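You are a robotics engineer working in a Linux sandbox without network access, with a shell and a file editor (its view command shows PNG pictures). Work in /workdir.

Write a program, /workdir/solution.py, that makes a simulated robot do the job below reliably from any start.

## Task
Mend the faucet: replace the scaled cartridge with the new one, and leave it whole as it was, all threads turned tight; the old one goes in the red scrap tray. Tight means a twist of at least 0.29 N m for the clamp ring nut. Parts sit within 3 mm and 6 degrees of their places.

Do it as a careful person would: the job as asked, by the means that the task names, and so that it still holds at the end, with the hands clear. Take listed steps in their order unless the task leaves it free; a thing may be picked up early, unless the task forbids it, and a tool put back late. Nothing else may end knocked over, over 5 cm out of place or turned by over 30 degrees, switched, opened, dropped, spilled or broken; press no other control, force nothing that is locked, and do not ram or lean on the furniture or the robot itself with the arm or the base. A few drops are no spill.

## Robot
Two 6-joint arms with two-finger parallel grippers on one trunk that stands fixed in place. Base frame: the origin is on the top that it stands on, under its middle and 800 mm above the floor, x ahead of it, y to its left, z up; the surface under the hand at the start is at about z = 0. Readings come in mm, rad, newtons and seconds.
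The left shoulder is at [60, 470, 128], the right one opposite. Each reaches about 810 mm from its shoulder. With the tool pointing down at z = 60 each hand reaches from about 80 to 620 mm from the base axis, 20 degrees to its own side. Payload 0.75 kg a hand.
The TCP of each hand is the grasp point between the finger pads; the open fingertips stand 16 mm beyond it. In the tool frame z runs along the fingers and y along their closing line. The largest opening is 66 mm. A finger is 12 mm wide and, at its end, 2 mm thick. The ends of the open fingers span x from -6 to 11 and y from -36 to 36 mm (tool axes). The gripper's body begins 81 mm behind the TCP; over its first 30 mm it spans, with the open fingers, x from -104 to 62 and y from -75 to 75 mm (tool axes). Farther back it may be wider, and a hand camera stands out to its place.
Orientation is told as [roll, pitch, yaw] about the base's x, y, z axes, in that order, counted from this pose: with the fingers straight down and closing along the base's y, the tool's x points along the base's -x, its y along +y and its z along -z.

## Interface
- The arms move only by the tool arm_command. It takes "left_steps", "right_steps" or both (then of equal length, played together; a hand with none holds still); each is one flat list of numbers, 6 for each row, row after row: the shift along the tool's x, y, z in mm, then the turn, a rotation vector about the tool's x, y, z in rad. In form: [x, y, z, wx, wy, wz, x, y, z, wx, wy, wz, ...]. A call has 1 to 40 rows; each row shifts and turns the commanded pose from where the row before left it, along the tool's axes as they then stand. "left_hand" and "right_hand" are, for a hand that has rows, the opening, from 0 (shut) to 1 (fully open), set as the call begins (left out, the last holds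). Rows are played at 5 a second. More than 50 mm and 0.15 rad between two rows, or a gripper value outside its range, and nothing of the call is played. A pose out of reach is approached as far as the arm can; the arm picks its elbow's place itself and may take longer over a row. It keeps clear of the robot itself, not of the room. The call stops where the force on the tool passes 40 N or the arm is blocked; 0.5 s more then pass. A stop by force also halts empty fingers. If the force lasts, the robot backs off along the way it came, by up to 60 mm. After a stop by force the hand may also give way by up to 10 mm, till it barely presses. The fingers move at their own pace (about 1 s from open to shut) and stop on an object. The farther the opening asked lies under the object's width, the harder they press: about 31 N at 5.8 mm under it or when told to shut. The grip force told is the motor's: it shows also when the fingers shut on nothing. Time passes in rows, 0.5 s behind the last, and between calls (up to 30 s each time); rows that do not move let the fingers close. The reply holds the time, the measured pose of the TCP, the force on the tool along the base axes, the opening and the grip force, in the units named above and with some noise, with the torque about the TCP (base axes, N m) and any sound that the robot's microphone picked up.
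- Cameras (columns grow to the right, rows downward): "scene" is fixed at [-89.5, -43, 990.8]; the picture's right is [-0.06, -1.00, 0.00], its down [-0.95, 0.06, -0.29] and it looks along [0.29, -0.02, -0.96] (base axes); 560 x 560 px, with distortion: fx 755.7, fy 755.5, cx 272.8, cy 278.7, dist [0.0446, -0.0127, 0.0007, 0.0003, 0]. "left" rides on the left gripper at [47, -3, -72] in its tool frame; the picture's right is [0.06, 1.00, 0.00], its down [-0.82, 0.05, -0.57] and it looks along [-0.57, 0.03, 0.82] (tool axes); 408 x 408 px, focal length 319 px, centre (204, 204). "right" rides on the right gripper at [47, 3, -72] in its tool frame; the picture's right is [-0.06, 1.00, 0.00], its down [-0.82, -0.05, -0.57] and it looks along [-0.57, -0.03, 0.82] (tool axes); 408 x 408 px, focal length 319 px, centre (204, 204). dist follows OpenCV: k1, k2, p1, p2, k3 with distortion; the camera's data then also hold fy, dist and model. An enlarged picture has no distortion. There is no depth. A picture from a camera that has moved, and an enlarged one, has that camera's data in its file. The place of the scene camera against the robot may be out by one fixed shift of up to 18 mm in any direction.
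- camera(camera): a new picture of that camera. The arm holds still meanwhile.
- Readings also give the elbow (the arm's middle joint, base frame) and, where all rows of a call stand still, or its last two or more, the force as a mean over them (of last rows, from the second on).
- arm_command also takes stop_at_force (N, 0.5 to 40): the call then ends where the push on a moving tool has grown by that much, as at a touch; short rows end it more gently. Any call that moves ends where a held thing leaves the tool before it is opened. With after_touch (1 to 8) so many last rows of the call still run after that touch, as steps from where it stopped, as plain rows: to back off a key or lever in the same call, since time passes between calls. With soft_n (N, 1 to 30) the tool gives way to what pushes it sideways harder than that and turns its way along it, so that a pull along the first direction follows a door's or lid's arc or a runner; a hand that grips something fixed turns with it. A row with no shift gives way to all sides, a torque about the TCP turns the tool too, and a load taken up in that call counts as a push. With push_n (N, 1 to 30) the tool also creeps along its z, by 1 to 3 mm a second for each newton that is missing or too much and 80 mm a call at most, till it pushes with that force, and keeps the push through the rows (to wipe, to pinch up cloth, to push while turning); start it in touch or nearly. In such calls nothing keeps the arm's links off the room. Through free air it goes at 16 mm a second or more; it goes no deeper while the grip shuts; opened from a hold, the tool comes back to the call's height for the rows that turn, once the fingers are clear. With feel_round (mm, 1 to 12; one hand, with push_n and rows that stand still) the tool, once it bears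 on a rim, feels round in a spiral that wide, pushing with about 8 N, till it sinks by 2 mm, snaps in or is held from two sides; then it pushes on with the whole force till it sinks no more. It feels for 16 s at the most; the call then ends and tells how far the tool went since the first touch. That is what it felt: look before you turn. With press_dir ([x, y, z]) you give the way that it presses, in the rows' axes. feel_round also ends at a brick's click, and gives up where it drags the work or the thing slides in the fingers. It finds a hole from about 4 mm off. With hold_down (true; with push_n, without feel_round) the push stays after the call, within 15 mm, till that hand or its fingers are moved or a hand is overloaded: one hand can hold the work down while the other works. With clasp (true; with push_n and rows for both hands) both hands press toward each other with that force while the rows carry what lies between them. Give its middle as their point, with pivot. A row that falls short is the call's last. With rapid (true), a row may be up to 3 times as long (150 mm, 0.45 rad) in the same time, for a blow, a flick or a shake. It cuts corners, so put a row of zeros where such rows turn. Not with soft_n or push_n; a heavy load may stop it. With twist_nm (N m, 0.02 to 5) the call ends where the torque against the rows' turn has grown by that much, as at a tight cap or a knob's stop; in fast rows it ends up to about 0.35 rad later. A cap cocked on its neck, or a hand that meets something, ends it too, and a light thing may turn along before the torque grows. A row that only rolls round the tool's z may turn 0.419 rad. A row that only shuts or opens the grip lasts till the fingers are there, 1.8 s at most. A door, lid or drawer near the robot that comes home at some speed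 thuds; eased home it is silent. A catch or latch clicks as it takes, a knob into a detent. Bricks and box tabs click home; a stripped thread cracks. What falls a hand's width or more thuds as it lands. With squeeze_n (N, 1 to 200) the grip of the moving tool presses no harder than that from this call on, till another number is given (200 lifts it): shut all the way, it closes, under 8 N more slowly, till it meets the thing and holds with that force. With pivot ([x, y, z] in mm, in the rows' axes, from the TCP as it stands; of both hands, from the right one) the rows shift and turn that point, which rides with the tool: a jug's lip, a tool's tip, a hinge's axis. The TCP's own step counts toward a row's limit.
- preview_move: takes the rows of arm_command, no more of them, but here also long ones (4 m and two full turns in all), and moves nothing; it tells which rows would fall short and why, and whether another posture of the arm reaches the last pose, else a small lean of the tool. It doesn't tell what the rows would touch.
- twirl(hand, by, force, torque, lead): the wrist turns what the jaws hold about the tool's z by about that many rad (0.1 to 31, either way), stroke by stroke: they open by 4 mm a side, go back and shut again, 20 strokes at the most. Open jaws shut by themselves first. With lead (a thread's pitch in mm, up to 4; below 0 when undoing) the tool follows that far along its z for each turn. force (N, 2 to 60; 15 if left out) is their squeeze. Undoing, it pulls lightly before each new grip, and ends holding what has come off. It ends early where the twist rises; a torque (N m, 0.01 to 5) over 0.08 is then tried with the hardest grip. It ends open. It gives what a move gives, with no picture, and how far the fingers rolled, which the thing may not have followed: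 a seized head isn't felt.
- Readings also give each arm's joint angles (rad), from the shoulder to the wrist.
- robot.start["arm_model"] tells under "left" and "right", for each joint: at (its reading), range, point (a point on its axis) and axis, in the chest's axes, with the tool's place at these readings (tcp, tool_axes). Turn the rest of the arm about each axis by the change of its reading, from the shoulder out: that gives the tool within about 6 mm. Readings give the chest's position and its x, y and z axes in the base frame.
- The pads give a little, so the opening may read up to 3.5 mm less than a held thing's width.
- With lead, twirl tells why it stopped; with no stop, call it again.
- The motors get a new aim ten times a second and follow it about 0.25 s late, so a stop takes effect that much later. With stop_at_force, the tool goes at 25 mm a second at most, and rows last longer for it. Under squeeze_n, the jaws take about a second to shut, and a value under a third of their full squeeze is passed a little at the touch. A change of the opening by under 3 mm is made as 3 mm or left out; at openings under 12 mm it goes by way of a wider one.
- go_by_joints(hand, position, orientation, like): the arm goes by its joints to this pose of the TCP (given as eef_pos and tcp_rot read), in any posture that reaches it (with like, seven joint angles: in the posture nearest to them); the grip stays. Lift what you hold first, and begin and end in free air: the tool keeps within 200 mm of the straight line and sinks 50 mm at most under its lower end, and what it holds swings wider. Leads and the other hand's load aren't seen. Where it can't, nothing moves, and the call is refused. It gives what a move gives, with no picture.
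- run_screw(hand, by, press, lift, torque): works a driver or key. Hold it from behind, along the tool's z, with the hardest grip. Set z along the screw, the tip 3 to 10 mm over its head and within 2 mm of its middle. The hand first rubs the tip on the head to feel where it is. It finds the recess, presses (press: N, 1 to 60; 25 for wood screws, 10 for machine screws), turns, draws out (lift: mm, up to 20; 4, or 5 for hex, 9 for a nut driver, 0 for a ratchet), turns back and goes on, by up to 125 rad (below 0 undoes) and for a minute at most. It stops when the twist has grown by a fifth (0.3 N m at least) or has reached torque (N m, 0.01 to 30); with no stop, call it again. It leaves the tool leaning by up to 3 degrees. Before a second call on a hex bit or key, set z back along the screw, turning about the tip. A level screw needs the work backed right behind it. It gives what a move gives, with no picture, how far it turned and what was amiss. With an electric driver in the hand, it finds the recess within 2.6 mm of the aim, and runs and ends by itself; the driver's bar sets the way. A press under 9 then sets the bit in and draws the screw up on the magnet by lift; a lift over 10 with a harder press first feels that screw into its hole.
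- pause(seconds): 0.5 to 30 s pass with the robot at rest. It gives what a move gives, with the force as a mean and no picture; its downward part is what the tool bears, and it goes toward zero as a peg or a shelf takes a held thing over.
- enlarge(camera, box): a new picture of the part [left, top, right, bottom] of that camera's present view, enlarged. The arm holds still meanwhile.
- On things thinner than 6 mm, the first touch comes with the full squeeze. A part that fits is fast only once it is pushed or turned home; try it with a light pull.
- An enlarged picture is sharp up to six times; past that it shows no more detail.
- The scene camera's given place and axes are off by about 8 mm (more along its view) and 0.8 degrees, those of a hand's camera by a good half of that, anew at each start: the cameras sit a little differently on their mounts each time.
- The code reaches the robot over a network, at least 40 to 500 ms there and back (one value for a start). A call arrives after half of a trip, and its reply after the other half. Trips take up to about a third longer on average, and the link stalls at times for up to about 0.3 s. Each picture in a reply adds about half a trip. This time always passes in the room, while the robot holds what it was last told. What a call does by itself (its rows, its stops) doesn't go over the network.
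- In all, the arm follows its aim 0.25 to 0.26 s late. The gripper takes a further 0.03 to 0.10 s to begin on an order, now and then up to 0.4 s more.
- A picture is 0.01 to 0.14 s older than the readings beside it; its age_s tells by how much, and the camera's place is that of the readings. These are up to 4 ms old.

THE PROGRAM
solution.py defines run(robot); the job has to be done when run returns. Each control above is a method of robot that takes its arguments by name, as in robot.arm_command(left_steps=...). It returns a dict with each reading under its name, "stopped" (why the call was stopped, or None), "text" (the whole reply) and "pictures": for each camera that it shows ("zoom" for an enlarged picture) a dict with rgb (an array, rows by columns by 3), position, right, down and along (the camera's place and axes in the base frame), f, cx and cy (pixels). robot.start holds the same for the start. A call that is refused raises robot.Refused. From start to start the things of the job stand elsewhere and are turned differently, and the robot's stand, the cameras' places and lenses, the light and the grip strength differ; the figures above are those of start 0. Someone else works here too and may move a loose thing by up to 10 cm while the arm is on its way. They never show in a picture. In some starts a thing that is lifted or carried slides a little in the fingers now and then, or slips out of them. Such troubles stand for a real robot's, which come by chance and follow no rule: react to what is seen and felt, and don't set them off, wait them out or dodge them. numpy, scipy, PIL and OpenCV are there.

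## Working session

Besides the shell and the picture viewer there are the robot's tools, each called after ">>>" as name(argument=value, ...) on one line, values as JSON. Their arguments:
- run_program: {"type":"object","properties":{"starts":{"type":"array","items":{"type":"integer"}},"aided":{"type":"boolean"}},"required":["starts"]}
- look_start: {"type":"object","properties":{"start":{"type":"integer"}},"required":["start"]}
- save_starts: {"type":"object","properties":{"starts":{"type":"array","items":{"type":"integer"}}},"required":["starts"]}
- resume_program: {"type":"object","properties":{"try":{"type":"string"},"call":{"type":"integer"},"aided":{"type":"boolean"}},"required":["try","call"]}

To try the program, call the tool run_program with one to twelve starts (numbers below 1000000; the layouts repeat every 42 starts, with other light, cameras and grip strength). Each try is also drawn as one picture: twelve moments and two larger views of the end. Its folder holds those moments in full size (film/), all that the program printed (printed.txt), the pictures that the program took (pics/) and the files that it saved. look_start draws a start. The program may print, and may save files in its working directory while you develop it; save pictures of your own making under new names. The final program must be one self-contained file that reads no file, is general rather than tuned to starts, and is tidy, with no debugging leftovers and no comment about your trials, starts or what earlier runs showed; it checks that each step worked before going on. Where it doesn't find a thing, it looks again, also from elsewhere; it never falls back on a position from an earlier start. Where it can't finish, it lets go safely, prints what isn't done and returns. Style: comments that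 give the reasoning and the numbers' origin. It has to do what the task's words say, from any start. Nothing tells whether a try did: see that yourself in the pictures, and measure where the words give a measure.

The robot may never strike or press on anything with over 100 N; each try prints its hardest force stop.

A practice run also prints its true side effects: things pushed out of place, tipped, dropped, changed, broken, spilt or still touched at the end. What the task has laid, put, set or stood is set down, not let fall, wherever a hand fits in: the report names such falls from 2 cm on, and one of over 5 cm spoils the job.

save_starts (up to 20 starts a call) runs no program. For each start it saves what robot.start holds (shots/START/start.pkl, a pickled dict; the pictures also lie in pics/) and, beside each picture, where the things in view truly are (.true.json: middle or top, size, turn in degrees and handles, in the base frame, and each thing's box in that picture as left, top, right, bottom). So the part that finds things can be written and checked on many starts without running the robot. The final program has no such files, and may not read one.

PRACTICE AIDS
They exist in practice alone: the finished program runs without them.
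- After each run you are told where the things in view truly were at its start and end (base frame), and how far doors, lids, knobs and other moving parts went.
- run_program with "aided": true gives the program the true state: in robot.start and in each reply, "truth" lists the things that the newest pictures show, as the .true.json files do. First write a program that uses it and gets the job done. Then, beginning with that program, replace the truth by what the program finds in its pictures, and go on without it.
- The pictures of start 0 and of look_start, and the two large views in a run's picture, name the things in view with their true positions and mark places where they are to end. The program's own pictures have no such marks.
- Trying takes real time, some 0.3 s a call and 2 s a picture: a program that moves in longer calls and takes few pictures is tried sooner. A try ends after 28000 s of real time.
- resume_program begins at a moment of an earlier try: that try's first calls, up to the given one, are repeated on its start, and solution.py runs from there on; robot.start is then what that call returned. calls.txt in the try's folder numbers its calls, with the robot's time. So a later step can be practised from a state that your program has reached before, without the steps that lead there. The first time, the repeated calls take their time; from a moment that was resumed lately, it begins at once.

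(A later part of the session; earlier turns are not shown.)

View /workdir/start0/pics/000_scene.png

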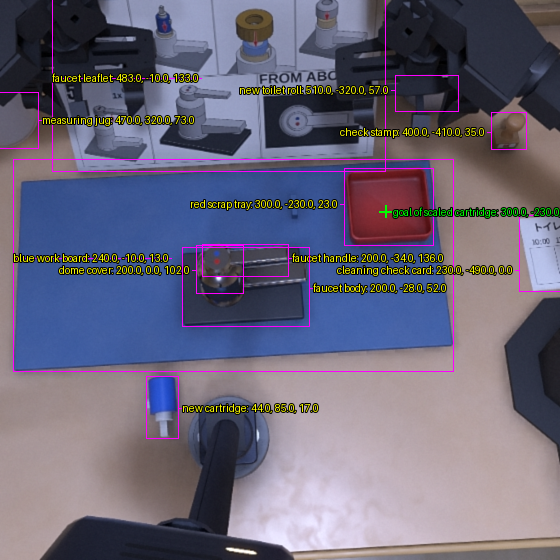

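```bash
cd /workdir; cat dev/t2.py; cat dev/mont.py; cat dev/plot.py; cat dev/summ.py; python3 dev/summ.py | head -60; cat shots/4/pics/000_scene.true.json; ls runs/008_start23 runs/008_start23/pics | head -40
```

```text
import sys,pickle,json,time,glob; sys.path.insert(0,'dev')
from lib import *
np.set_printoptions(precision=2,suppress=True,linewidth=190)
def rot(o): return Rotation.from_euler('xyz',o).as_matrix()@TOOL_DOWN
for f in sorted(glob.glob('runs/008_*/log.pkl'))[:3]+['runs/007_start4/log.pkl']:
    D=pickle.load(open(f,'rb')); S=D['start']
    for side in('left','right'):
        ch=Chain(S,side); M=inv(pose(rot(S[side+'_tcp_rot']),S[side+'_eef_pos']))@Picture(S['pictures'][side]).pose
        c=Calibration(ch,M,flat_pose(200+25,-30,.02)); t=time.time()
        for l in D['log']:
            if l['side']==side and l['tag']=='view':
                r=l['r']; q=ch.inverse(pose(rot(r[side+'_tcp_rot']),r[side+'_eef_pos']),np.array(r[side+'_joint angles'])[JOINTS])
                c.add_rough(View(Picture(l['pic']),q,66,WHOLE_FAUCET))
                if len(c.views)==3: c.find_fingers()
        c.refine((12,6)); c.find_fingers(); c.refine((4,3,3))
        print(f[5:-8],side,(c.x[:6]*1000).round(),c.x[6:9],(c.x[9:12]*1000).round(),c.bench()[:3,3],c.x[15:]*1000,'misfit',round(c.misfit(),2),'slack',np.abs([v.slack for v in c.views]).max(0)*[1,1,1,57,57,57],round(time.time()-t,1))
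import sys,cv2,numpy as np,glob,os
out=sys.argv[1]; cols=int(sys.argv[2]); sz=int(sys.argv[3]); fs=sys.argv[4:]
ims=[]
for f in fs:
    im=cv2.imread(f); h,w=im.shape[:2]; s=sz/max(h,w)
    im=cv2.resize(im,(int(w*s),int(h*s)),interpolation=cv2.INTER_AREA if s<1 else cv2.INTER_CUBIC)
    c=np.zeros((sz,sz,3),np.uint8); c[:im.shape[0],:im.shape[1]]=im
    cv2.putText(c,os.path.basename(f)[:-4],(4,16),0,0.5,(0,255,255),1); ims.append(c)
while len(ims)%cols: ims.append(np.zeros((sz,sz,3),np.uint8))
cv2.imwrite(out,np.vstack([np.hstack(ims[i:i+cols]) for i in range(0,len(ims),cols)]))
import numpy as np,cv2
COL=[(200,0,0),(0,0,220),(0,140,0),(0,140,200),(160,0,160),(120,120,0)]
def panel(series,w=300,h=220,title='',lines=True):
    im=np.full((h,w,3),255,np.uint8)
    X=np.concatenate([s[0] for s in series]);Y=np.concatenate([s[1] for s in series])
    x0,x1,y0,y1=X.min(),X.max()+1e-9,Y.min(),Y.max()+1e-9
    f=lambda x,y:(int(40+(x-x0)/(x1-x0)*(w-50)),int(h-18-(y-y0)/(y1-y0)*(h-36)))
    if x0<0<x1: cv2.line(im,f(0,y0),f(0,y1),(200,200,200))
    if y0<0<y1: cv2.line(im,f(x0,0),f(x1,0),(200,200,200))
    for s,c in zip(series,COL*5):
        P=[f(a,b) for a,b in zip(*s)]
        for i,p in enumerate(P):
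            cv2.circle(im,p,2,c,-1)
            if i and lines: cv2.line(im,P[i-1],p,c,1,cv2.LINE_AA)
    t=lambda s,p:cv2.putText(im,s,p,0,0.38,(0,0,0),1,cv2.LINE_AA)
    t(f'{y1:.3g}',(1,22));t(f'{y0:.3g}',(1,h-18));t(f'{x0:.3g}',(35,h-3));t(f'{x1:.3g}',(w-35,h-3));t(title,(60,11))
    cv2.rectangle(im,(0,0),(w-1,h-1),(150,150,150)); return im
def grid(ims,cols,out='dev/a.png'):
    ims=list(ims)
    while len(ims)%cols: ims.append(np.zeros_like(ims[0]))
    cv2.imwrite(out,np.vstack([np.hstack(ims[i:i+cols]) for i in range(0,len(ims),cols)]))
import json,pickle,numpy as np,cv2
for s in list(range(44))+[84]:
    T={}
    for c in ['scene','left','right']:
        for t in json.load(open(f'shots/{s}/pics/000_{c}.true.json'))['things']:
            T[t['name']]=t
    d=pickle.load(open(f'shots/{s}/start.pkl','rb'))
    def f(n):
        t=T.get(n)
        if not t: return '---'
        return f"{[int(x) for x in t['centre']]} y{t['yaw']:.0f} t{t['tilt']}"
    p=d['pictures']['scene']
    print(s,'cart',f('new cartridge'),'| dome',f('dome cover'),'| hnd',f('faucet handle'),'| body',f('faucet body'),'| tray',f('red scrap tray'),'| brd',f('blue work board'),'| leaf',f('faucet leaflet'),'| cam',p['position'].round(),p['f'],p['rgb'].shape[:2], p.get('model'))
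0 cart [44, 85, 17] y93 t90 | dome [200, 0, 102] y-90 t0 | hnd [200, -34, 136] y-90 t0 | body [200, -28, 52] y-90 t0 | tray [300, -230, 23] y-90 t0 | brd [240, -10, 13] y-90 t0 | leaf [483, -10, 133] y-90 t0 | cam [-90. -43. 991.] 755.7 (560, 560) radial
1 cart [154, 287, 46] y20 t0 | dome [200, 50, 102] y-90 t0 | hnd [200, 16, 136] y-90 t0 | body [200, 22, 52] y-90 t0 | tray [300, -180, 23] y-90 t0 | brd [240, 40, 13] y-90 t0 | leaf [483, 40, 133] y-90 t0 | cam [-186. -561.  583.] 636.3 (560, 560) radial
2 cart [238, 282, 46] y109 t0 | dome [200, 50, 102] y-90 t0 | hnd [200, 16, 136] y-90 t0 | body [200, 22, 52] y-90 t0 | tray [300, -180, 23] y-90 t0 | brd [240, 40, 13] y-90 t0 | leaf [483, 40, 133] y-90 t0 | cam [-179. -357.  777.] 689.1 (560, 560) radial
3 cart [278, 223, 46] y90 t0 | dome [200, 50, 102] y-90 t0 | hnd [200, 16, 136] y-90 t0 | body [200, 22, 52] y-90 t0 | tray [300, -180, 23] y-90 t0 | brd [240, 40, 13] y-90 t0 | leaf [483, 40, 133] y-90 t0 | cam [-46. -58. 936.] 665.4 (560, 560) radial
4 cart [137, 108, 46] y108 t0 | dome [200, 0, 102] y-90 t0 | hnd [200, -34, 136] y-90 t0 | body [200, -28, 52] y-90 t0 | tray [300, -230, 23] y-90 t0 | brd [240, -10, 13] y-90 t0 | leaf [483, -10, 133] y-90 t0 | cam [-108.  -42.  966.] 755.7 (560, 560) radial
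5 cart [230, 191, 46] y-106 t0 | dome [250, 0, 102] y-90 t0 | hnd [250, -34, 136] y-90 t0 | body [250, -28, 52] y-90 t0 | tray [350, -230, 23] y-90 t0 | brd [290, -10, 13] y-90 t0 | leaf [533, -10, 133] y-90 t0 | cam [-192.  359.  722.] 746.5 (560, 560) radial
6 cart [224, 230, 46] y-175 t0 | dome [250, 0, 102] y-90 t0 | hnd [250, -34, 136] y-90 t0 | body [250, -28, 52] y-90 t0 | tray [350, -230, 23] y-90 t0 | brd [290, -10, 13] y-90 t0 | leaf [533, -10, 133] y-90 t0 | cam [-154.  220. 1249.] 755.7 (560, 560) radial
7 cart [264, 160, 46] y19 t0 | dome [250, 0, 102] y-90 t0 | hnd [250, -34, 136] y-90 t0 | body [250, -28, 52] y-90 t0 | tray [350, -230, 23] y-90 t0 | brd [290, -10, 13] y-90 t0 | leaf [533, -10, 133] y-90 t0 | cam [ 18. 130. 922.] 670.2 (560, 560) radial
8 cart [179, 168, 46] y49 t0 | dome [200, 50, 102] y-90 t0 | hnd [200, 16, 136] y-90 t0 | body [200, 22, 52] y-90 t0 | tray [300, -180, 23] y-90 t0 | brd [240, 40, 13] y-90 t0 | leaf [483, 40, 133] y-90 t0 | cam [-236. -439.  735.] 677.0 (560, 560) radial
9 cart [159, 211, 46] y-167 t0 | dome [250, 50, 102] y-90 t0 | hnd [250, 16, 136] y-90 t0 | body [250, 22, 52] y-90 t0 | tray [350, -180, 23] y-90 t0 | brd [290, 40, 13] y-90 t0 | leaf [533, 40, 133] y-90 t0 | cam [ -77. -123.  952.] 755.7 (560, 560) radial
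10 cart [249, 144, 46] y105 t0 | dome [200, 50, 102] y-90 t0 | hnd [200, 16, 136] y-90 t0 | body [200, 22, 52] y-90 t0 | tray [300, -180, 23] y-90 t0 | brd [240, 40, 13] y-90 t0 | leaf [483, 40, 133] y-90 t0 | cam [-292. -558.  524.] 755.7 (560, 560) radial
11 cart [340, 166, 46] y139 t0 | dome [250, 100, 102] y-90 t0 | hnd [250, 66, 136] y-90 t0 | body [250, 72, 52] y-90 t0 | tray [350, -130, 23] y-90 t0 | brd [290, 90, 13] y-90 t0 | leaf [533, 90, 133] y-90 t0 | cam [-184. -172. 1241.] 755.7 (560, 560) radial
12 cart [225, 257, 46] y92 t0 | dome [200, 50, 102] y-90 t0 | hnd [200, 16, 136] y-90 t0 | body [200, 22, 52] y-90 t0 | tray [300, -180, 23] y-90 t0 | brd [240, 40, 13] y-90 t0 | leaf [483, 40, 133] y-90 t0 | cam [-28. 454. 806.] 717.9 (560, 560) radial
13 cart [193, 170, 46] y-127 t0 | dome [200, 50, 102] y-90 t0 | hnd [200, 16, 136] y-90 t0 | body [200, 22, 52] y-90 t0 | tray [300, -180, 23] y-90 t0 | brd [240, 40, 13] y-90 t0 | leaf [483, 40, 133] y-90 t0 | cam [-266. -499.  634.] 714.8 (560, 560) radial
14 cart [292, 131, 46] y25 t0 | dome [200, 50, 102] y-90 t0 | hnd [200, 16, 136] y-90 t0 | body [200, 22, 52] y-90 t0 | tray [300, -180, 23] y-90 t0 | brd [240, 40, 13] y-90 t0 | leaf [483, 40, 133] y-90 t0 | cam [-147.  482.  705.] 663.3 (560, 560) radial
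15 cart [164, 332, 46] y-38 t0 | dome [250, 100, 102] y-90 t0 | hnd [250, 66, 136] y-90 t0 | body [250, 72, 52] y-90 t0 | tray --- | brd [290, 90, 13] y-90 t0 | leaf [533, 90, 133] y-90 t0 | cam [   9.   56. 1085.] 618.8 (560, 560) radial
16 cart [209, 204, 46] y-93 t0 | dome [250, 0, 102] y-90 t0 | hnd [250, -34, 136] y-90 t0 | body [250, -28, 52] y-90 t0 | tray [350, -230, 23] y-90 t0 | brd [290, -10, 13] y-90 t0 | leaf [533, -10, 133] y-90 t0 | cam [-422. -844. 1329.] 755.7 (560, 560) radial
17 cart [226, 199, 46] y-9 t0 | dome [250, 100, 102] y-90 t0 | hnd [250, 66, 136] y-90 t0 | body [250, 72, 52] y-90 t0 | tray [350, -130, 23] y-90 t0 | brd [290, 90, 13] y-90 t0 | leaf [533, 90, 133] y-90 t0 | cam [-101.  -42.  928.] 755.7 (560, 560) radial
18 cart [241, 197, 46] y58 t0 | dome [200, 50, 102] y-90 t0 | hnd [200, 16, 136] y-90 t0 | body [200, 22, 52] y-90 t0 | tray [300, -180, 23] y-90 t0 | brd [240, 40, 13] y-90 t0 | leaf [483, 40, 133] y-90 t0 | cam [ -4.  53. 947.] 701.1 (560, 560) radial
19 cart [128, 292, 46] y-95 t0 | dome [200, 50, 102] y-90 t0 | hnd [200, 16, 136] y-90 t0 | body [200, 22, 52] y-90 t0 | tray [300, -180, 23] y-90 t0 | brd [240, 40, 13] y-90 t0 | leaf [483, 40, 133] y-90 t0 | cam [-174.   39.  936.] 617.9 (560, 560) radial
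20 cart [181, 283, 46] y33 t0 | dome [250, 50, 102] y-90 t0 | hnd [250, 16, 136] y-90 t0 | body [250, 22, 52] y-90 t0 | tray [350, -180, 23] y-90 t0 | brd [290, 40, 13] y-90 t0 | leaf [533, 40, 133] y-90 t0 | cam [-165.   -8. 1289.] 755.7 (560, 560) radial
21 cart [286, 33, 46] y-102 t0 | dome [200, 50, 102] y-90 t0 | hnd [200, 16, 136] y-90 t0 | body [200, 22, 52] y-90 t0 | tray [300, -180, 23] y-90 t0 | brd [240, 40, 13] y-90 t0 | leaf [485, 42, 133] y-90 t0 | cam [-130.  -55.  926.] 755.7 (560, 560) radial
22 cart [171, 255, 46] y135 t0 | dome [200, 50, 102] y-90 t0 | hnd [200, 16, 136] y-90 t0 | body [200, 22, 52] y-90 t0 | tray [300, -180, 23] y-90 t0 | brd [240, 40, 13] y-90 t0 | leaf [483, 40, 133] y-90 t0 | cam [-78. 167. 929.] 694.9 (560, 560) radial
23 cart [273, 184, 46] y77 t0 | dome [200, 0, 102] y-90 t0 | hnd [200, -34, 136] y-90 t0 | body [200, -28, 52] y-90 t0 | tray [300, -230, 23] y-90 t0 | brd [240, -10, 13] y-90 t0 | leaf [483, -10, 133] y-90 t0 | cam [-250.  428.  630.] 708.5 (560, 560) radial
24 cart [119, 191, 46] y-18 t0 | dome [200, 50, 102] y-90 t0 | hnd [200, 16, 136] y-90 t0 | body [200, 22, 52] y-90 t0 | tray [300, -180, 23] y-90 t0 | brd [240, 40, 13] y-90 t0 | leaf [483, 40, 133] y-90 t0 | cam [-311.  450.  686.] 750.2 (560, 560) radial
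25 cart [155, 200, 46] y125 t0 | dome [200, 0, 102] y-90 t0 | hnd [200, -34, 136] y-90 t0 | body [200, -28, 52] y-90 t0 | tray [300, -230, 23] y-90 t0 | brd [240, -10, 13] y-90 t0 | leaf [483, -10, 133] y-90 t0 | cam [-123.   53.  926.] 647.6 (560, 560) radial
26 cart [340, 119, 46] y168 t0 | dome [250, 100, 102] y-90 t0 | hnd [250, 66, 136] y-90 t0 | body [250, 72, 52] y-90 t0 | tray [350, -130, 23] y-90 t0 | brd [290, 90, 13] y-90 t0 | leaf [533, 90, 133] y-90 t0 | cam [-259.  655. 1012.] 755.7 (560, 560) radial
27 cart [277, 187, 46] y-34 t0 | dome [250, 50, 102] y-90 t0 | hnd [250, 16, 136] y-90 t0 | body [250, 22, 52] y-90 t0 | tray [350, -180, 23] y-90 t0 | brd [290, 40, 13] y-90 t0 | leaf [533, 40, 133] y-90 t0 | cam [-515.  840. 1230.] 755.7 (560, 560) radial
28 cart [60, 51, 18] y71 t90 | dome [200, 0, 102] y-90 t0 | hnd [200, -34, 136] y-90 t0 | body [200, -28, 52] y-90 t0 | tray [300, -230, 23] y-90 t0 | brd [240, -10, 13] y-90 t0 | leaf [483, -10, 133] y-90 t0 | cam [-370.  584. 1026.] 755.7 (560, 560) radial
29 cart [94, 78, 17] y-90 t90 | dome [250, 50, 102] y-90 t0 | hnd [250, 16, 136] y-90 t0 | body [250, 22, 52] y-90 t0 | tray [350, -180, 23] y-90 t0 | brd [290, 40, 13] y-90 t0 | leaf [533, 40, 133] y-90 t0 | cam [-130.  603. 1139.] 755.7 (560, 560) radial
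30 cart [263, 45, 46] y-13 t0 | dome [250, -50, 102] y-90 t0 | hnd [250, -84, 136] y-90 t0 | body [250, -78, 52] y-90 t0 | tray [350, -280, 23] y-90 t0 | brd [290, -60, 13] y-90 t0 | leaf [533, -60, 133] y-90 t0 | cam [-394.  754.  534.] 755.7 (560, 560) radial
31 cart [265, 220, 46] y96 t0 | dome [250, 100, 102] y-90 t0 | hnd [250, 66, 136] y-90 t0 | body [250, 72, 52] y-90 t0 | tray [350, -130, 23] y-90 t0 | brd [290, 90, 13] y-90 t0 | leaf [533, 90, 133] y-90 t0 | cam [-116.  512.  715.] 679.3 (560, 560) radial
32 cart [126, 256, 46] y-163 t0 | dome [200, 50, 102] y-90 t0 | hnd [200, 16, 136] y-90 t0 | body [200, 22, 52] y-90 t0 | tray [300, -180, 23] y-90 t0 | brd [240, 40, 13] y-90 t0 | leaf [483, 40, 133] y-90 t0 | cam [-27.  36. 969.] 661.6 (560, 560) radial
33 cart [56, 55, 16] y75 t90 | dome [200, -50, 102] y-90 t0 | hnd [200, -84, 136] y-90 t0 | body --- | tray [300, -280, 23] y-90 t0 | brd --- | leaf --- | cam [ -40. -182. 1060.] 713.7 (560, 560) radial
34 cart [253, 144, 46] y-159 t0 | dome [250, -50, 102] y-90 t0 | hnd [250, -84, 136] y-90 t0 | body [250, -78, 52] y-90 t0 | tray [350, -280, 23] y-90 t0 | brd [290, -60, 13] y-90 t0 | leaf [533, -60, 133] y-90 t0 | cam [ 53. 110. 926.] 621.6 (560, 560) radial
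35 cart [288, 38, 46] y113 t0 | dome [200, 0, 102] y-90 t0 | hnd [200, -34, 136] y-90 t0 | body [200, -28, 52] y-90 t0 | tray [300, -230, 23] y-90 t0 | brd [240, -10, 13] y-90 t0 | leaf [483, -10, 133] y-90 t0 | cam [-208.  589.  338.] 665.9 (560, 560) radial
36 cart [279, 251, 46] y-40 t0 | dome [250, 50, 102] y-90 t0 | hnd [250, 16, 136] y-90 t0 | body [250, 22, 52] y-90 t0 | tray [350, -180, 23] y-90 t0 | brd [290, 40, 13] y-90 t0 | leaf [533, 40, 133] y-90 t0 | cam [-521.  930. 1166.] 755.7 (560, 560) radial
37 cart [169, 167, 46] y-165 t0 | dome [200, 50, 102] y-90 t0 | hnd [200, 16, 136] y-90 t0 | body [200, 22, 52] y-90 t0 | tray [300, -180, 23] y-90 t0 | brd [240, 40, 13] y-90 t0 | leaf [483, 40, 133] y-90 t0 | cam [-67. 441. 802.] 724.1 (560, 560) radial
38 cart [254, 340, 46] y47 t0 | dome [250, 100, 102] y-90 t0 | hnd [250, 66, 136] y-90 t0 | body [250, 72, 52] y-90 t0 | tray [350, -130, 23] y-90 t0 | brd [290, 90, 13] y-90 t0 | leaf [533, 90, 133] y-90 t0 | cam [-263. -493.  373.] 607.1 (560, 560) radial
39 cart [136, 163, 46] y-12 t0 | dome [200, 50, 102] y-90 t0 | hnd [200, 16, 136] y-90 t0 | body [200, 22, 52] y-90 t0 | tray [300, -180, 23] y-90 t0 | brd [240, 40, 13] y-90 t0 | leaf [483, 40, 133] y-90 t0 | cam [ -84. -454.  842.] 744.3 (560, 560) radial
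40 cart [257, 72, 46] y24 t0 | dome [250, -50, 102] y-90 t0 | hnd [250, -84, 136] y-90 t0 | body [250, -78, 52] y-90 t0 | tray [350, -280, 23] y-90 t0 | brd [290, -60, 13] y-90 t0 | leaf [536, -60, 133] y-91 t0 | cam [ -54.   52. 1049.] 528.9 (560, 560) radial
41 cart [301, 211, 46] y-98 t0 | dome [250, 0, 102] y-90 t0 | hnd [250, -34, 136] y-90 t0 | body [250, -28, 52] y-90 t0 | tray [350, -230, 23] y-90 t0 | brd [290, -10, 13] y-90 t0 | leaf [533, -10, 133] y-90 t0 | cam [-170.  182. 1235.] 755.7 (560, 560) radial
42 cart [44, 85, 17] y93 t90 | dome [200, 0, 102] y-90 t0 | hnd [200, -34, 136] y-90 t0 | body [200, -28, 52] y-90 t0 | tray [300, -230, 23] y-90 t0 | brd [240, -10, 13] y-90 t0 | leaf [483, -10, 133] y-90 t0 | cam [-197. -438.  858.] 604.2 (560, 560) radial
43 cart [154, 287, 46] y20 t0 | dome [200, 50, 102] y-90 t0 | hnd [200, 16, 136] y-90 t0 | body [200, 22, 52] y-90 t0 | tray [300, -180, 23] y-90 t0 | brd [240, 40, 13] y-90 t0 | leaf [483, 40, 133] y-90 t0 | cam [ -78.  106. 1027.] 510.0 (560, 560) radial
84 cart [44, 85, 17] y93 t90 | dome [200, 0, 102] y-90 t0 | hnd [200, -34, 136] y-90 t0 | body [200, -28, 52] y-90 t0 | tray [300, -230, 23] y-90 t0 | brd [240, -10, 13] y-90 t0 | leaf [483, -10, 133] y-90 t0 | cam [-263.  614. 1061.] 755.7 (560, 560) radial
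{"time_s": 0.0, "things": [{"name": "new cartridge", "centre": [137.0, 108.0, 46.0], "size": [38.0, 35.0, 74.0], "yaw": 108.0, "tilt": 0, "foot_top_z": [9.0, 83.0], "box": [132, 332, 166, 367]}, {"name": "dome cover", "centre": [200.0, 0.0, 102.0], "size": [55.0, 55.0, 36.0], "yaw": -90.0, "tilt": 0, "foot_top_z": [84.0, 120.0], "box": [205, 254, 252, 304]}, {"name": "faucet handle", "centre": [200.0, -34.0, 136.0], "size": [103.0, 36.0, 27.0], "yaw": -90.0, "tilt": 0, "foot_top_z": [122.0, 149.0], "box": [211, 252, 300, 285]}, {"name": "scrap", "top": [300.0, -230.0, 13.0], "size": [104.0, 94.0], "yaw": -90.0}, {"name": "faucet body", "centre": [200.0, -28.0, 52.0], "size": [167.0, 100.0, 85.0], "yaw": -90.0, "tilt": 0, "foot_top_z": [9.0, 94.0], "box": [189, 258, 320, 340]}, {"name": "blue work board", "centre": [240.0, -10.0, 13.0], "size": [580.0, 270.0, 26.0], "yaw": -90.0, "tilt": 0, "foot_top_z": [0.0, 26.0], "box": [16, 168, 470, 390]}, {"name": "faucet leaflet", "centre": [483.0, -10.0, 133.0], "size": [420.0, 193.0, 265.0], "yaw": -90.0, "tilt": 0, "foot_top_z": [0.0, 265.0], "box": [34, -10, 386, 186]}, {"name": "red scrap tray", "centre": [300.0, -230.0, 23.0], "size": [110.0, 100.0, 28.0], "yaw": -90.0, "tilt": 0, "foot_top_z": [9.0, 37.0], "box": [354, 175, 446, 255]}, {"name": "new toilet roll", "centre": [510.0, -320.0, 57.0], "size": [110.0, 110.0, 114.0], "yaw": 0.0, "tilt": 0, "foot_top_z": [0.0, 114.0], "box": [402, 49, 493, 120]}, {"name": "check stamp", "centre": [400.0, -410.0, 35.0], "size": [34.0, 26.0, 69.0], "yaw": -90.0, "tilt": 0, "foot_top_z": [0.0, 69.0], "box": [502, 118, 537, 157]}, {"name": "measuring jug", "centre": [470.0, 320.0, 73.0], "size": [173.0, 120.0, 145.0], "yaw": 140.0, "tilt": 0, "foot_top_z": [0.0, 145.0], "handles": [[408.0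, 372.0, 80.0]], "box": [-16, 32, 42, 164]}, {"name": "cleaning check card", "centre": [230.0, -490.0, 0.0], "size": [148.0, 105.0, 1.0], "yaw": -88.0, "tilt": 0, "foot_top_z": [0.0, 1.0], "box": [533, 223, 561, 299]}]}runs/008_start23:
calls.txt
film
film.png
log.pkl
pics
printed.txt
solution.py

runs/008_start23/pics:
000_left.json
000_left.png
000_right.json
000_right.png
000_scene.json
000_scene.png
008_left.json
008_left.png
012_left.json
012_left.png
015_left.json
015_left.png
019_left.json
019_left.png
022_left.json
022_left.png
026_left.json
026_left.png
030_left.json
030_left.png
033_left.json
033_left.png
037_left.json
037_left.png
040_left.json
040_left.png
044_left.json
044_left.png
047_left.json
047_left.png
```

```bash
cd /workdir; ls runs/005_start0/pics runs/006_start4/pics runs/002_start1/pics | grep png | tr '\n' ' '; cat runs/008_start23/solution.py | head -120
```

```text
000_left.png 000_right.png 000_scene.png 000_left.png 000_right.png 000_scene.png 003_scene.png 004_zoom.png 005_zoom.png 006_zoom.png 007_zoom.png 008_zoom.png 000_left.png 000_right.png 000_scene.png 091_left.png import numpy as np, cv2, json, pickle, time
from scipy.spatial.transform import Rotation as Rot
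R0=np.diag([-1.,1,-1])
def rot(rpy): return Rot.from_euler('xyz',rpy).as_matrix()@R0
def rpy(R): return Rot.from_matrix(R@R0).as_euler('xyz')
def expm(w): return cv2.Rodrigues(np.asarray(w,float))[0]
def logm(R): return Rot.from_matrix(R).as_rotvec()
def pose(R,p):
    T=np.eye(4); T[:3,:3]=R; T[:3,3]=p; return T
inv=np.linalg.inv
J6=[0,1,3,4,5,6]
class Kin:
    def __init__(s,start,side):
        m=start['arm_model'][side]; c=np.array([0,0,128.])
        s.q0=np.array(m['at'])[J6]; s.pt=np.array(m['point'])[J6]+c
        a=np.array(m['axis'])[J6]; s.ax=a/np.linalg.norm(a,axis=1)[:,None]
        s.T0=pose(Rot.from_matrix(np.array(m['tool_axes']).T).as_matrix(),np.array(m['tcp'])+c)
        s.range=np.array(m['range'])[J6]
    def fk(s,q,jac=False):
        T=np.eye(4); A=[];P=[]
        for i in range(6):
            A.append(T[:3,:3]@s.ax[i]); P.append(T[:3,:3]@s.pt[i]+T[:3,3])
            R=expm(s.ax[i]*(q[i]-s.q0[i])); T=T@pose(R,s.pt[i]-R@s.pt[i])
        T=T@s.T0
        if not jac: return T
        A=np.array(A);P=np.array(P)
        return T,np.vstack([np.cross(A,T[:3,3]-P).T,A.T])
    def ik(s,T,q):
        q=np.array(q,float)
        for _ in range(50):
            C,J=s.fk(q,True)
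            e=np.r_[T[:3,3]-C[:3,3],logm(T[:3,:3]@C[:3,:3].T)]
            d=np.linalg.solve(J,e); m=np.abs(d).max()
            q+=d*min(1,0.3/(m+1e-12))
            if m<1e-7: break
        return q
LOG=[]
class A:
    def __init__(s,robot,side):
        s.robot=robot;s.side=side;s.k=Kin(robot.start,side);s.r=robot.start
    def go(s,p,o):
        s.r=s.robot.go_by_joints(hand=s.side,position=list(map(float,p)),orientation=list(map(float,o)))
        s.T=pose(rot(o),p); s.q=s.k.ik(s.T,np.array(s.r[s.side+'_joint angles'])[J6]); s.play([s.q]*2)
    def log(s,tag,**k): LOG.append(dict(tag=tag,side=s.side,r={a:b for a,b in s.r.items() if a not in('pictures','truth')},qc=s.q.copy(),Tc=s.T.copy(),**k))
    def play(s,qs,tag='mv',**k):
        rows=[]
        for q in qs:
            T=s.k.fk(q); D=inv(s.T)@T; rows+=list(D[:3,3])+list(logm(D[:3,:3])); s.T=T; s.q=np.array(q)
        s.r=s.robot.arm_command(**{s.side+'_steps':[float(x) for x in rows]},**k); s.log(tag)
    def pic(s,tag):
        r=s.robot.camera(camera=s.side); s.log(tag,pic=r['pictures'][s.side])
    def zoom(s,tag,box):
        r=s.robot.enlarge(camera=s.side,box=box); s.log(tag,pic=r['pictures']['zoom'])
def run(robot):
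    L=A(robot,'left');R=A(robot,'right')
    L.go([250,330,300],[0,0,0]); R.go([250,-330,300],[0,0,0])
    for a,sg in((L,1),(R,-1)):
        for p,o in [([200,0,220],[0,0,0]),([200,0,180],[0,0,0]),([200,0,220],[0,0,-.8*sg]),([200,0,220],[0,0,-1.57*sg]),([200,0,220],[0,0,.8*sg]),([200,0,220],[0,0,1.57*sg]),
                    ([200,80*sg,200],[0,0,-1.57*sg]),([200,150*sg,200],[-.3*sg,0,-1.57*sg]),([220,60*sg,200],[0.3*sg,0,-1.57*sg]),([160,60*sg,200],[0,-0.2,0]),([200,60*sg,260],[0,0.2,0]),([190,-30*sg,200],[0,0,0])]:
            try: a.go(p,o)
            except robot.Refused as e: print(p,o,e); continue
            a.pic('view')
        a.go([190,150*sg,170],[0,0,0])
        q0=a.q.copy()
        for w in (1,0.6,0.3,0.0):
            a.play([q0]*4,'grip',**{a.side+'_hand':w}); a.pic('grippic')
            if w==1: a.zoom('tip',[40,110,160,230]); a.zoom('tip',[250,110,370,230])
            if w==.3: a.zoom('tip',[144,110,264,230])
        a.play([q0]*4,'grip',**{a.side+'_hand':1})
        a.go([250,330*sg,300],[0,0,0])
    pickle.dump(dict(start=robot.start,log=LOG),open('log.pkl','wb'))
```

```bash
cd /workdir; python3 dev/mont.py dev/m0.png 3 520 runs/006_start4/pics/00[4-8]_zoom.png runs/008_start23/pics/008_left.png; python3 dev/mont.py dev/m1.png 4 400 runs/008_start23/pics/0{08,12,15,19,22,26,30,33,37,40,44,47}_left.png
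```

```text
[ WARN:0@0.007] global loadsave.cpp:275 findDecoder imread_('runs/006_start4/pics/00[4-8]_zoom.png'): can't open/read file: check file path/integrity
Traceback (most recent call last):
  File "/workdir/dev/mont.py", line 5, in <module>
    im=cv2.imread(f); h,w=im.shape[:2]; s=sz/max(h,w)
                          ^^^^^^^^
AttributeError: 'NoneType' object has no attribute 'shape'
```

View /workdir/dev/m0.png

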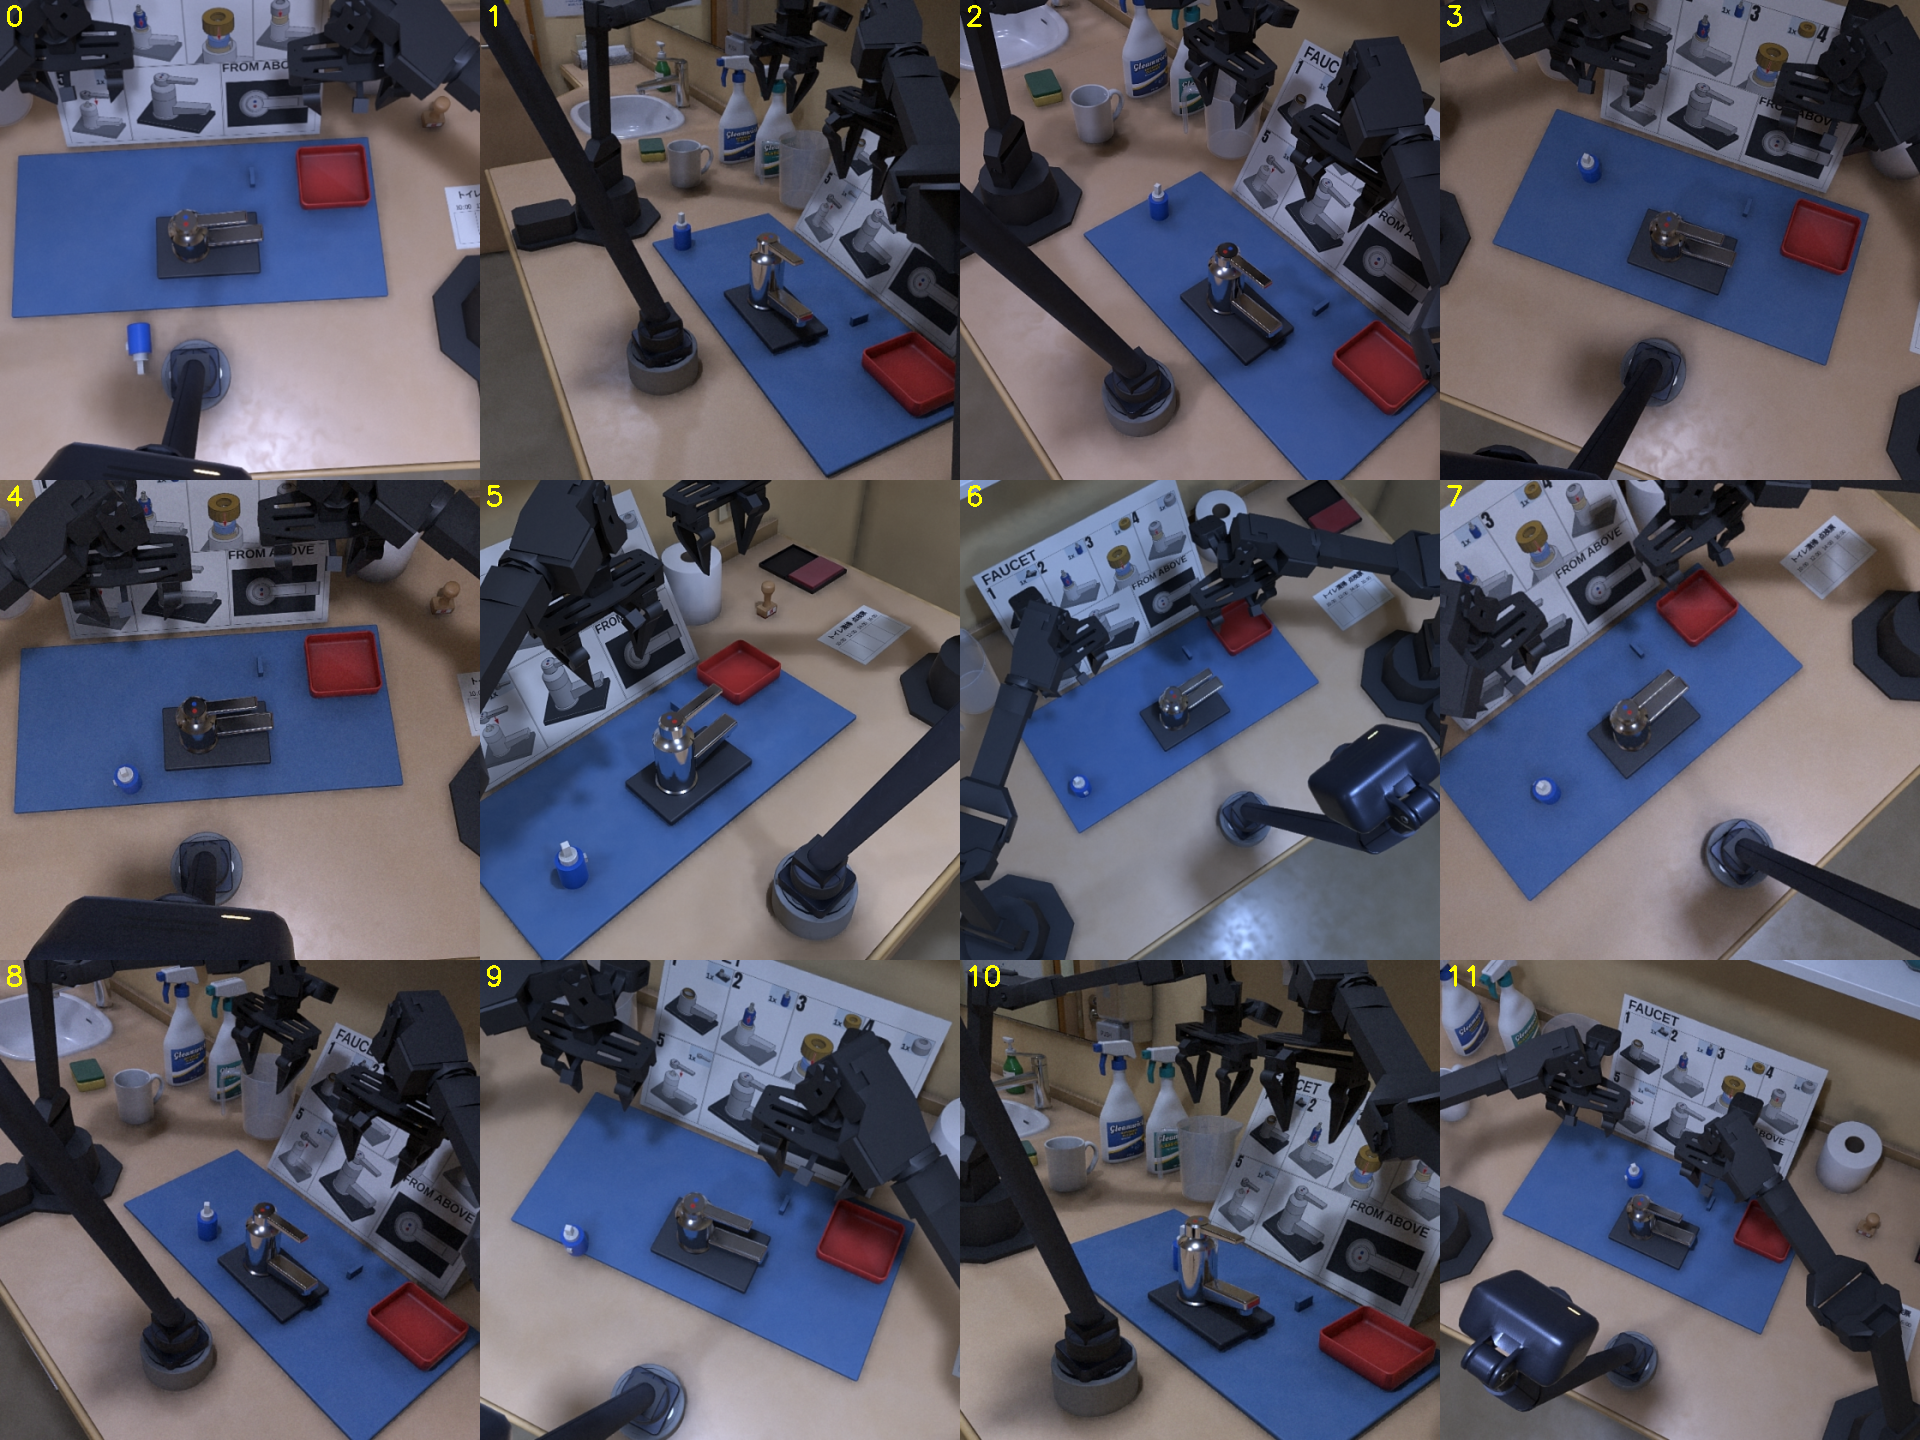

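View /workdir/dev/m1.png

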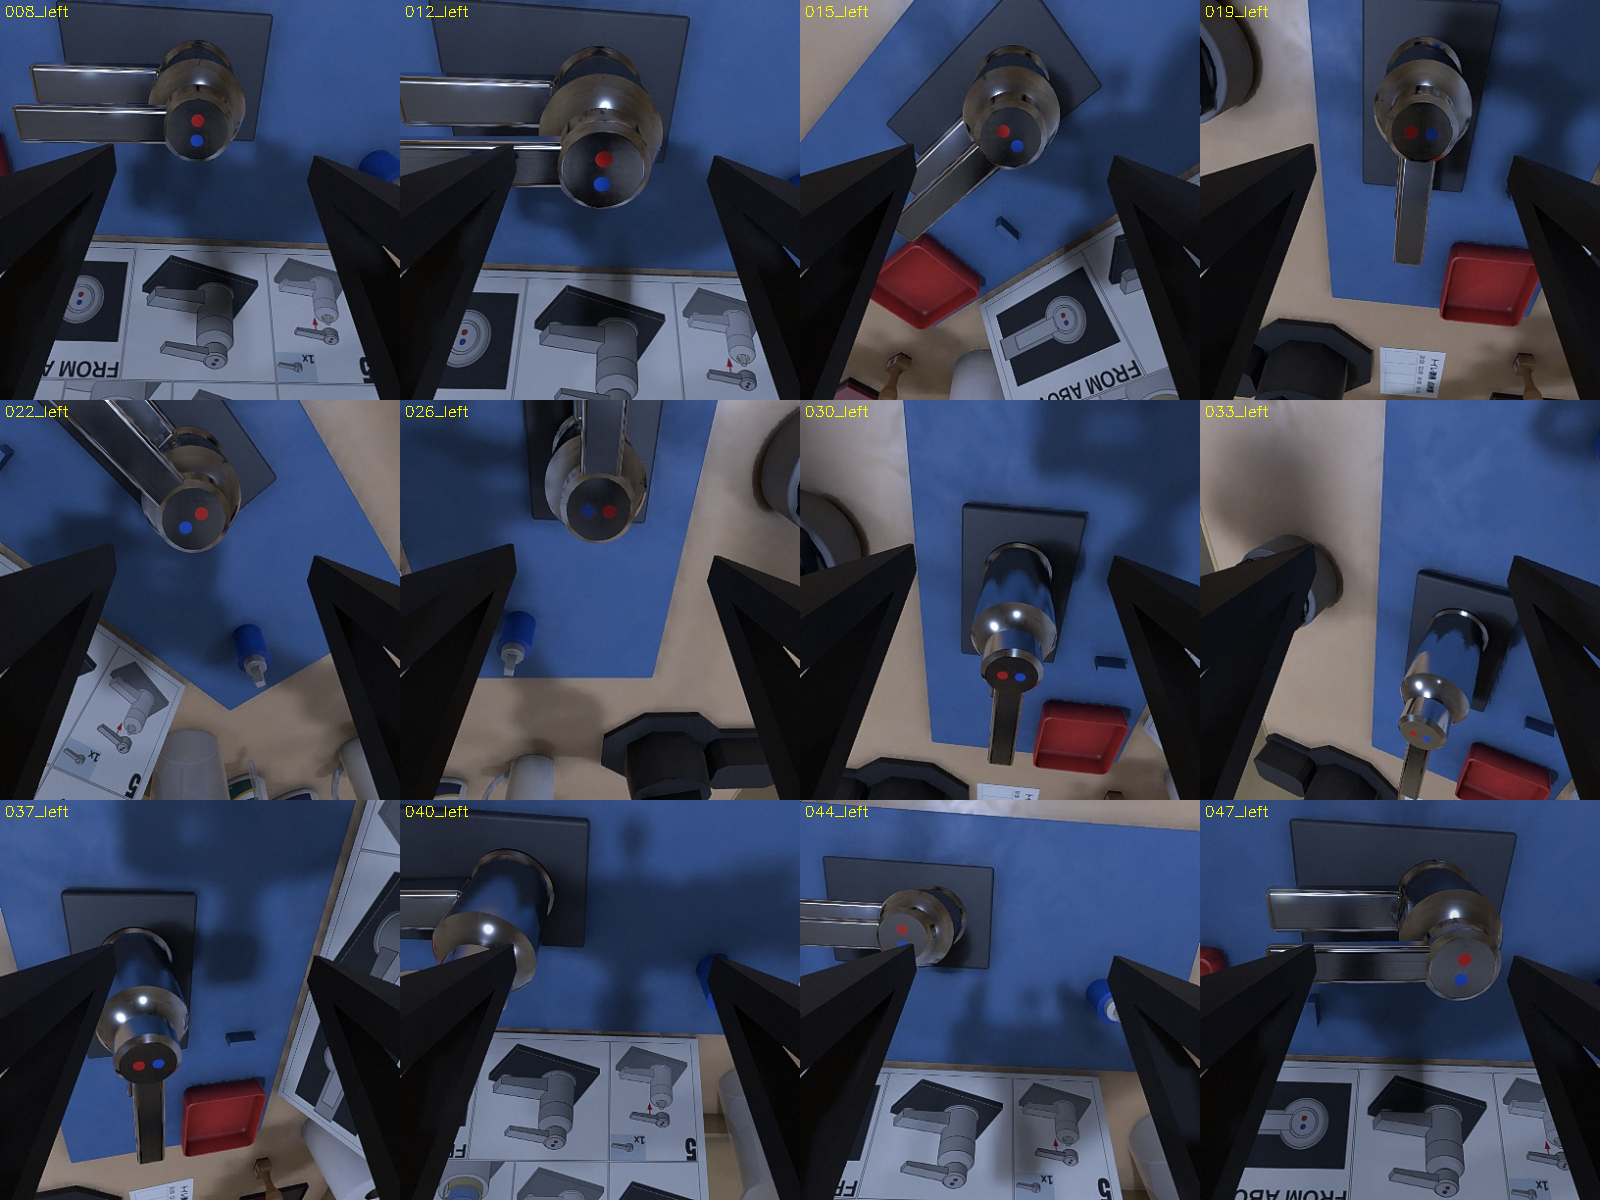

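```bash
cd /workdir; find runs -name '*zoom*.png' | head -20; python3 dev/mont.py dev/m0.png 3 600 runs/002_start1/pics/00[4-8]_zoom.png runs/002_start1/pics/003_scene.png
```

```text
runs/008_start67/pics/052_zoom.png
runs/008_start67/pics/059_zoom.png
runs/008_start67/pics/120_zoom.png
runs/008_start67/pics/113_zoom.png
runs/008_start67/pics/053_zoom.png
runs/008_start67/pics/114_zoom.png
runs/008_start23/pics/122_zoom.png
runs/008_start23/pics/116_zoom.png
runs/008_start23/pics/060_zoom.png
runs/008_start23/pics/115_zoom.png
runs/008_start23/pics/053_zoom.png
runs/008_start23/pics/054_zoom.png
runs/008_start25/pics/060_zoom.png
runs/008_start25/pics/121_zoom.png
runs/008_start25/pics/115_zoom.png
runs/008_start25/pics/053_zoom.png
runs/008_start25/pics/114_zoom.png
runs/008_start25/pics/054_zoom.png
runs/008_start77/pics/060_zoom.png
runs/008_start77/pics/121_zoom.png[ WARN:0@0.008] global loadsave.cpp:275 findDecoder imread_('runs/002_start1/pics/00[4-8]_zoom.png'): can't open/read file: check file path/integrity
Traceback (most recent call last):
  File "/workdir/dev/mont.py", line 5, in <module>
    im=cv2.imread(f); h,w=im.shape[:2]; s=sz/max(h,w)
                          ^^^^^^^^
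AttributeError: 'NoneType' object has no attribute 'shape'
```

View /workdir/dev/m0.png

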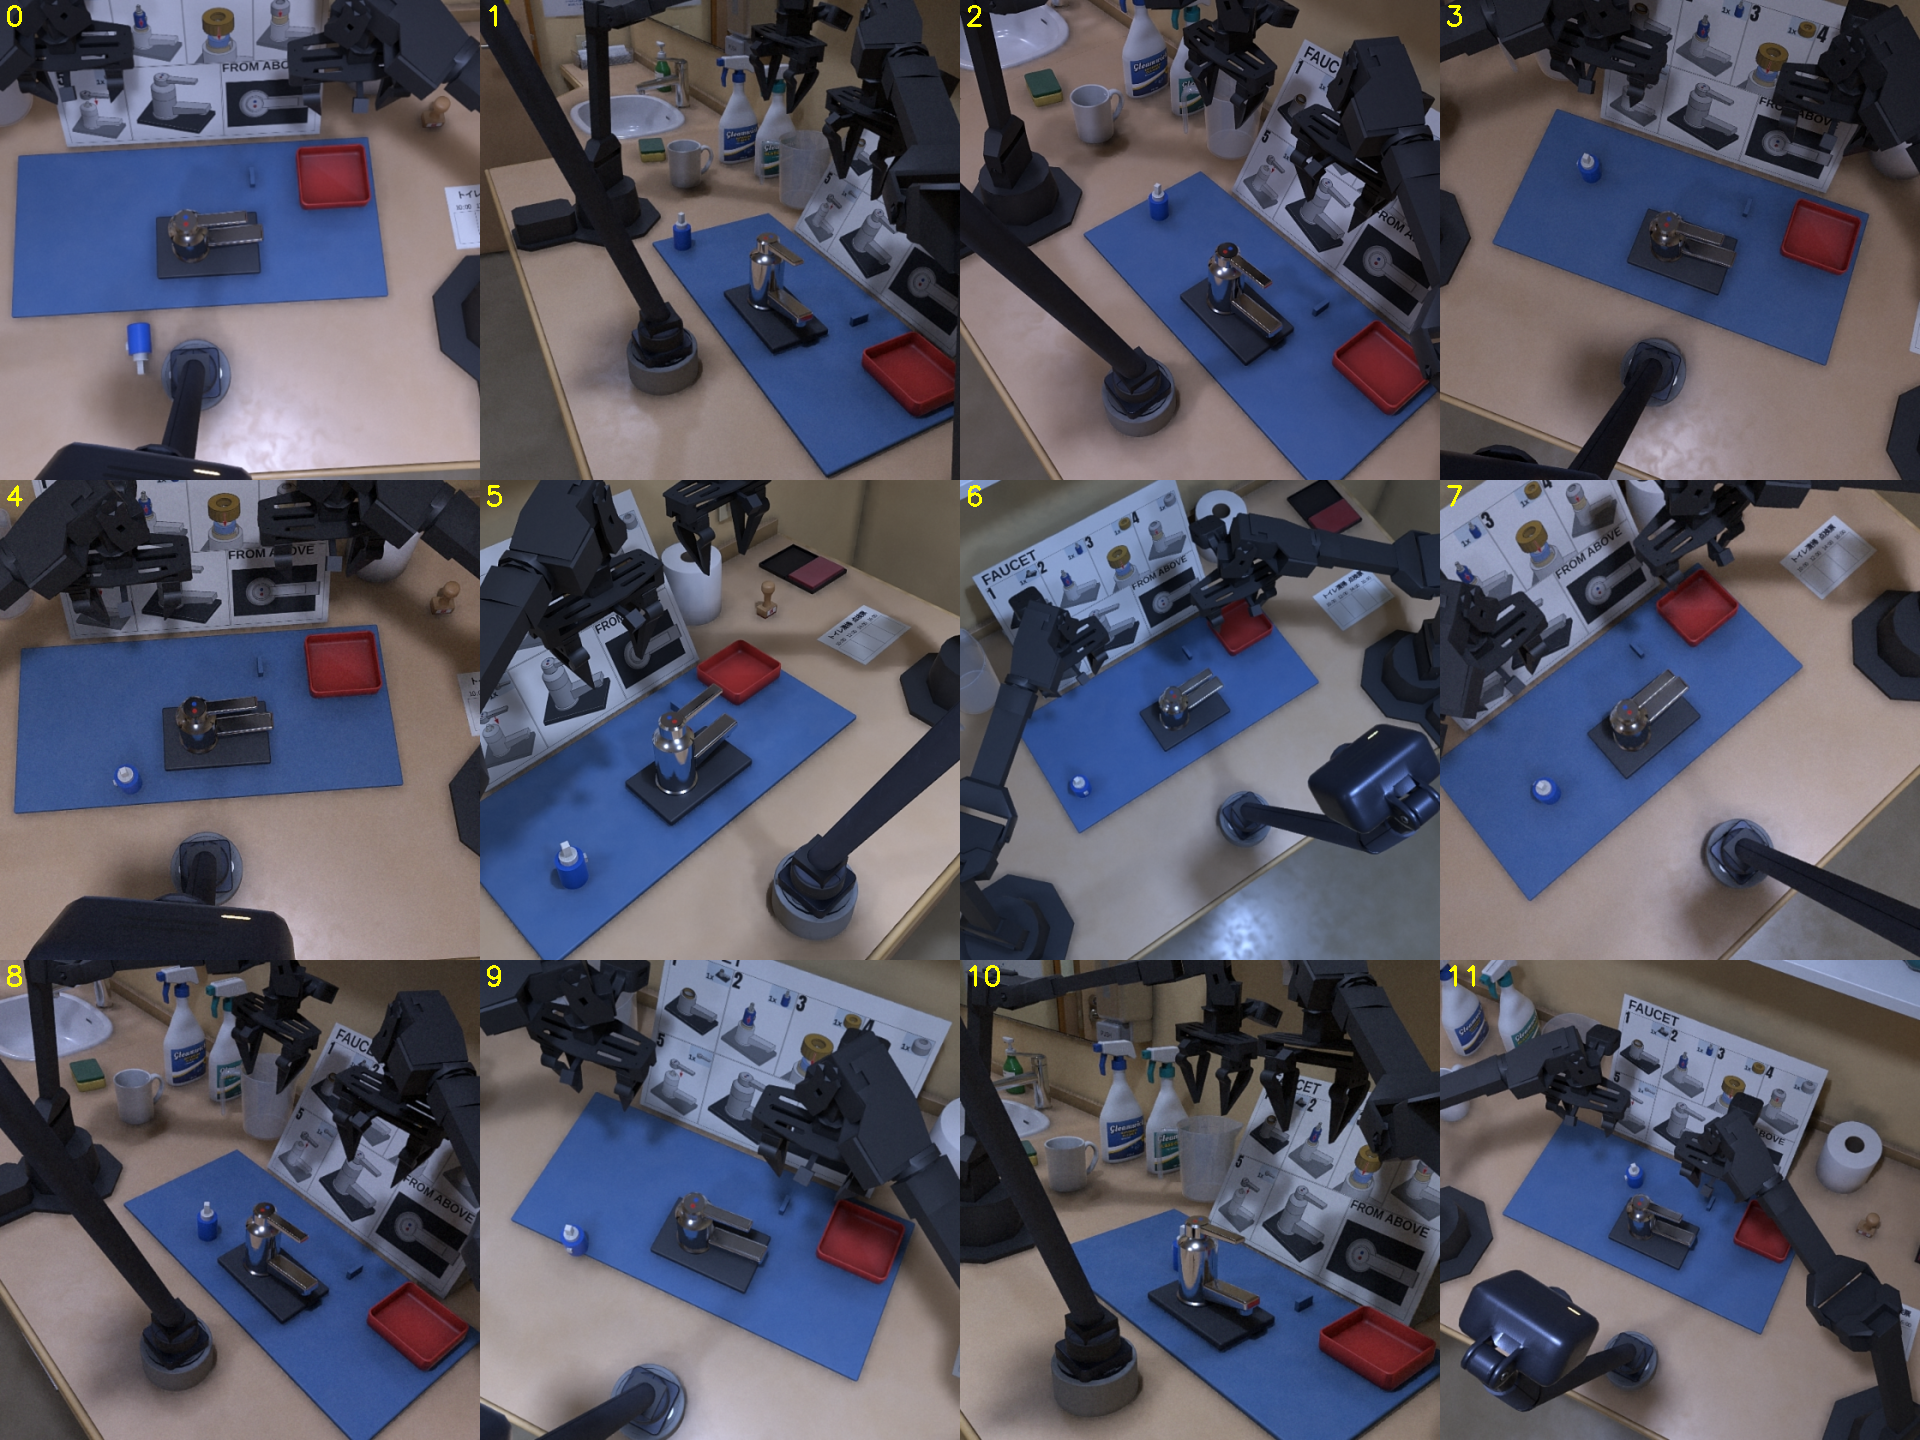

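```bash
cd /workdir; python3 dev/mont.py dev/m2.png 3 560 runs/005_start0/pics/00[4-8]_zoom.png && echo ok
```

```text
ok
```

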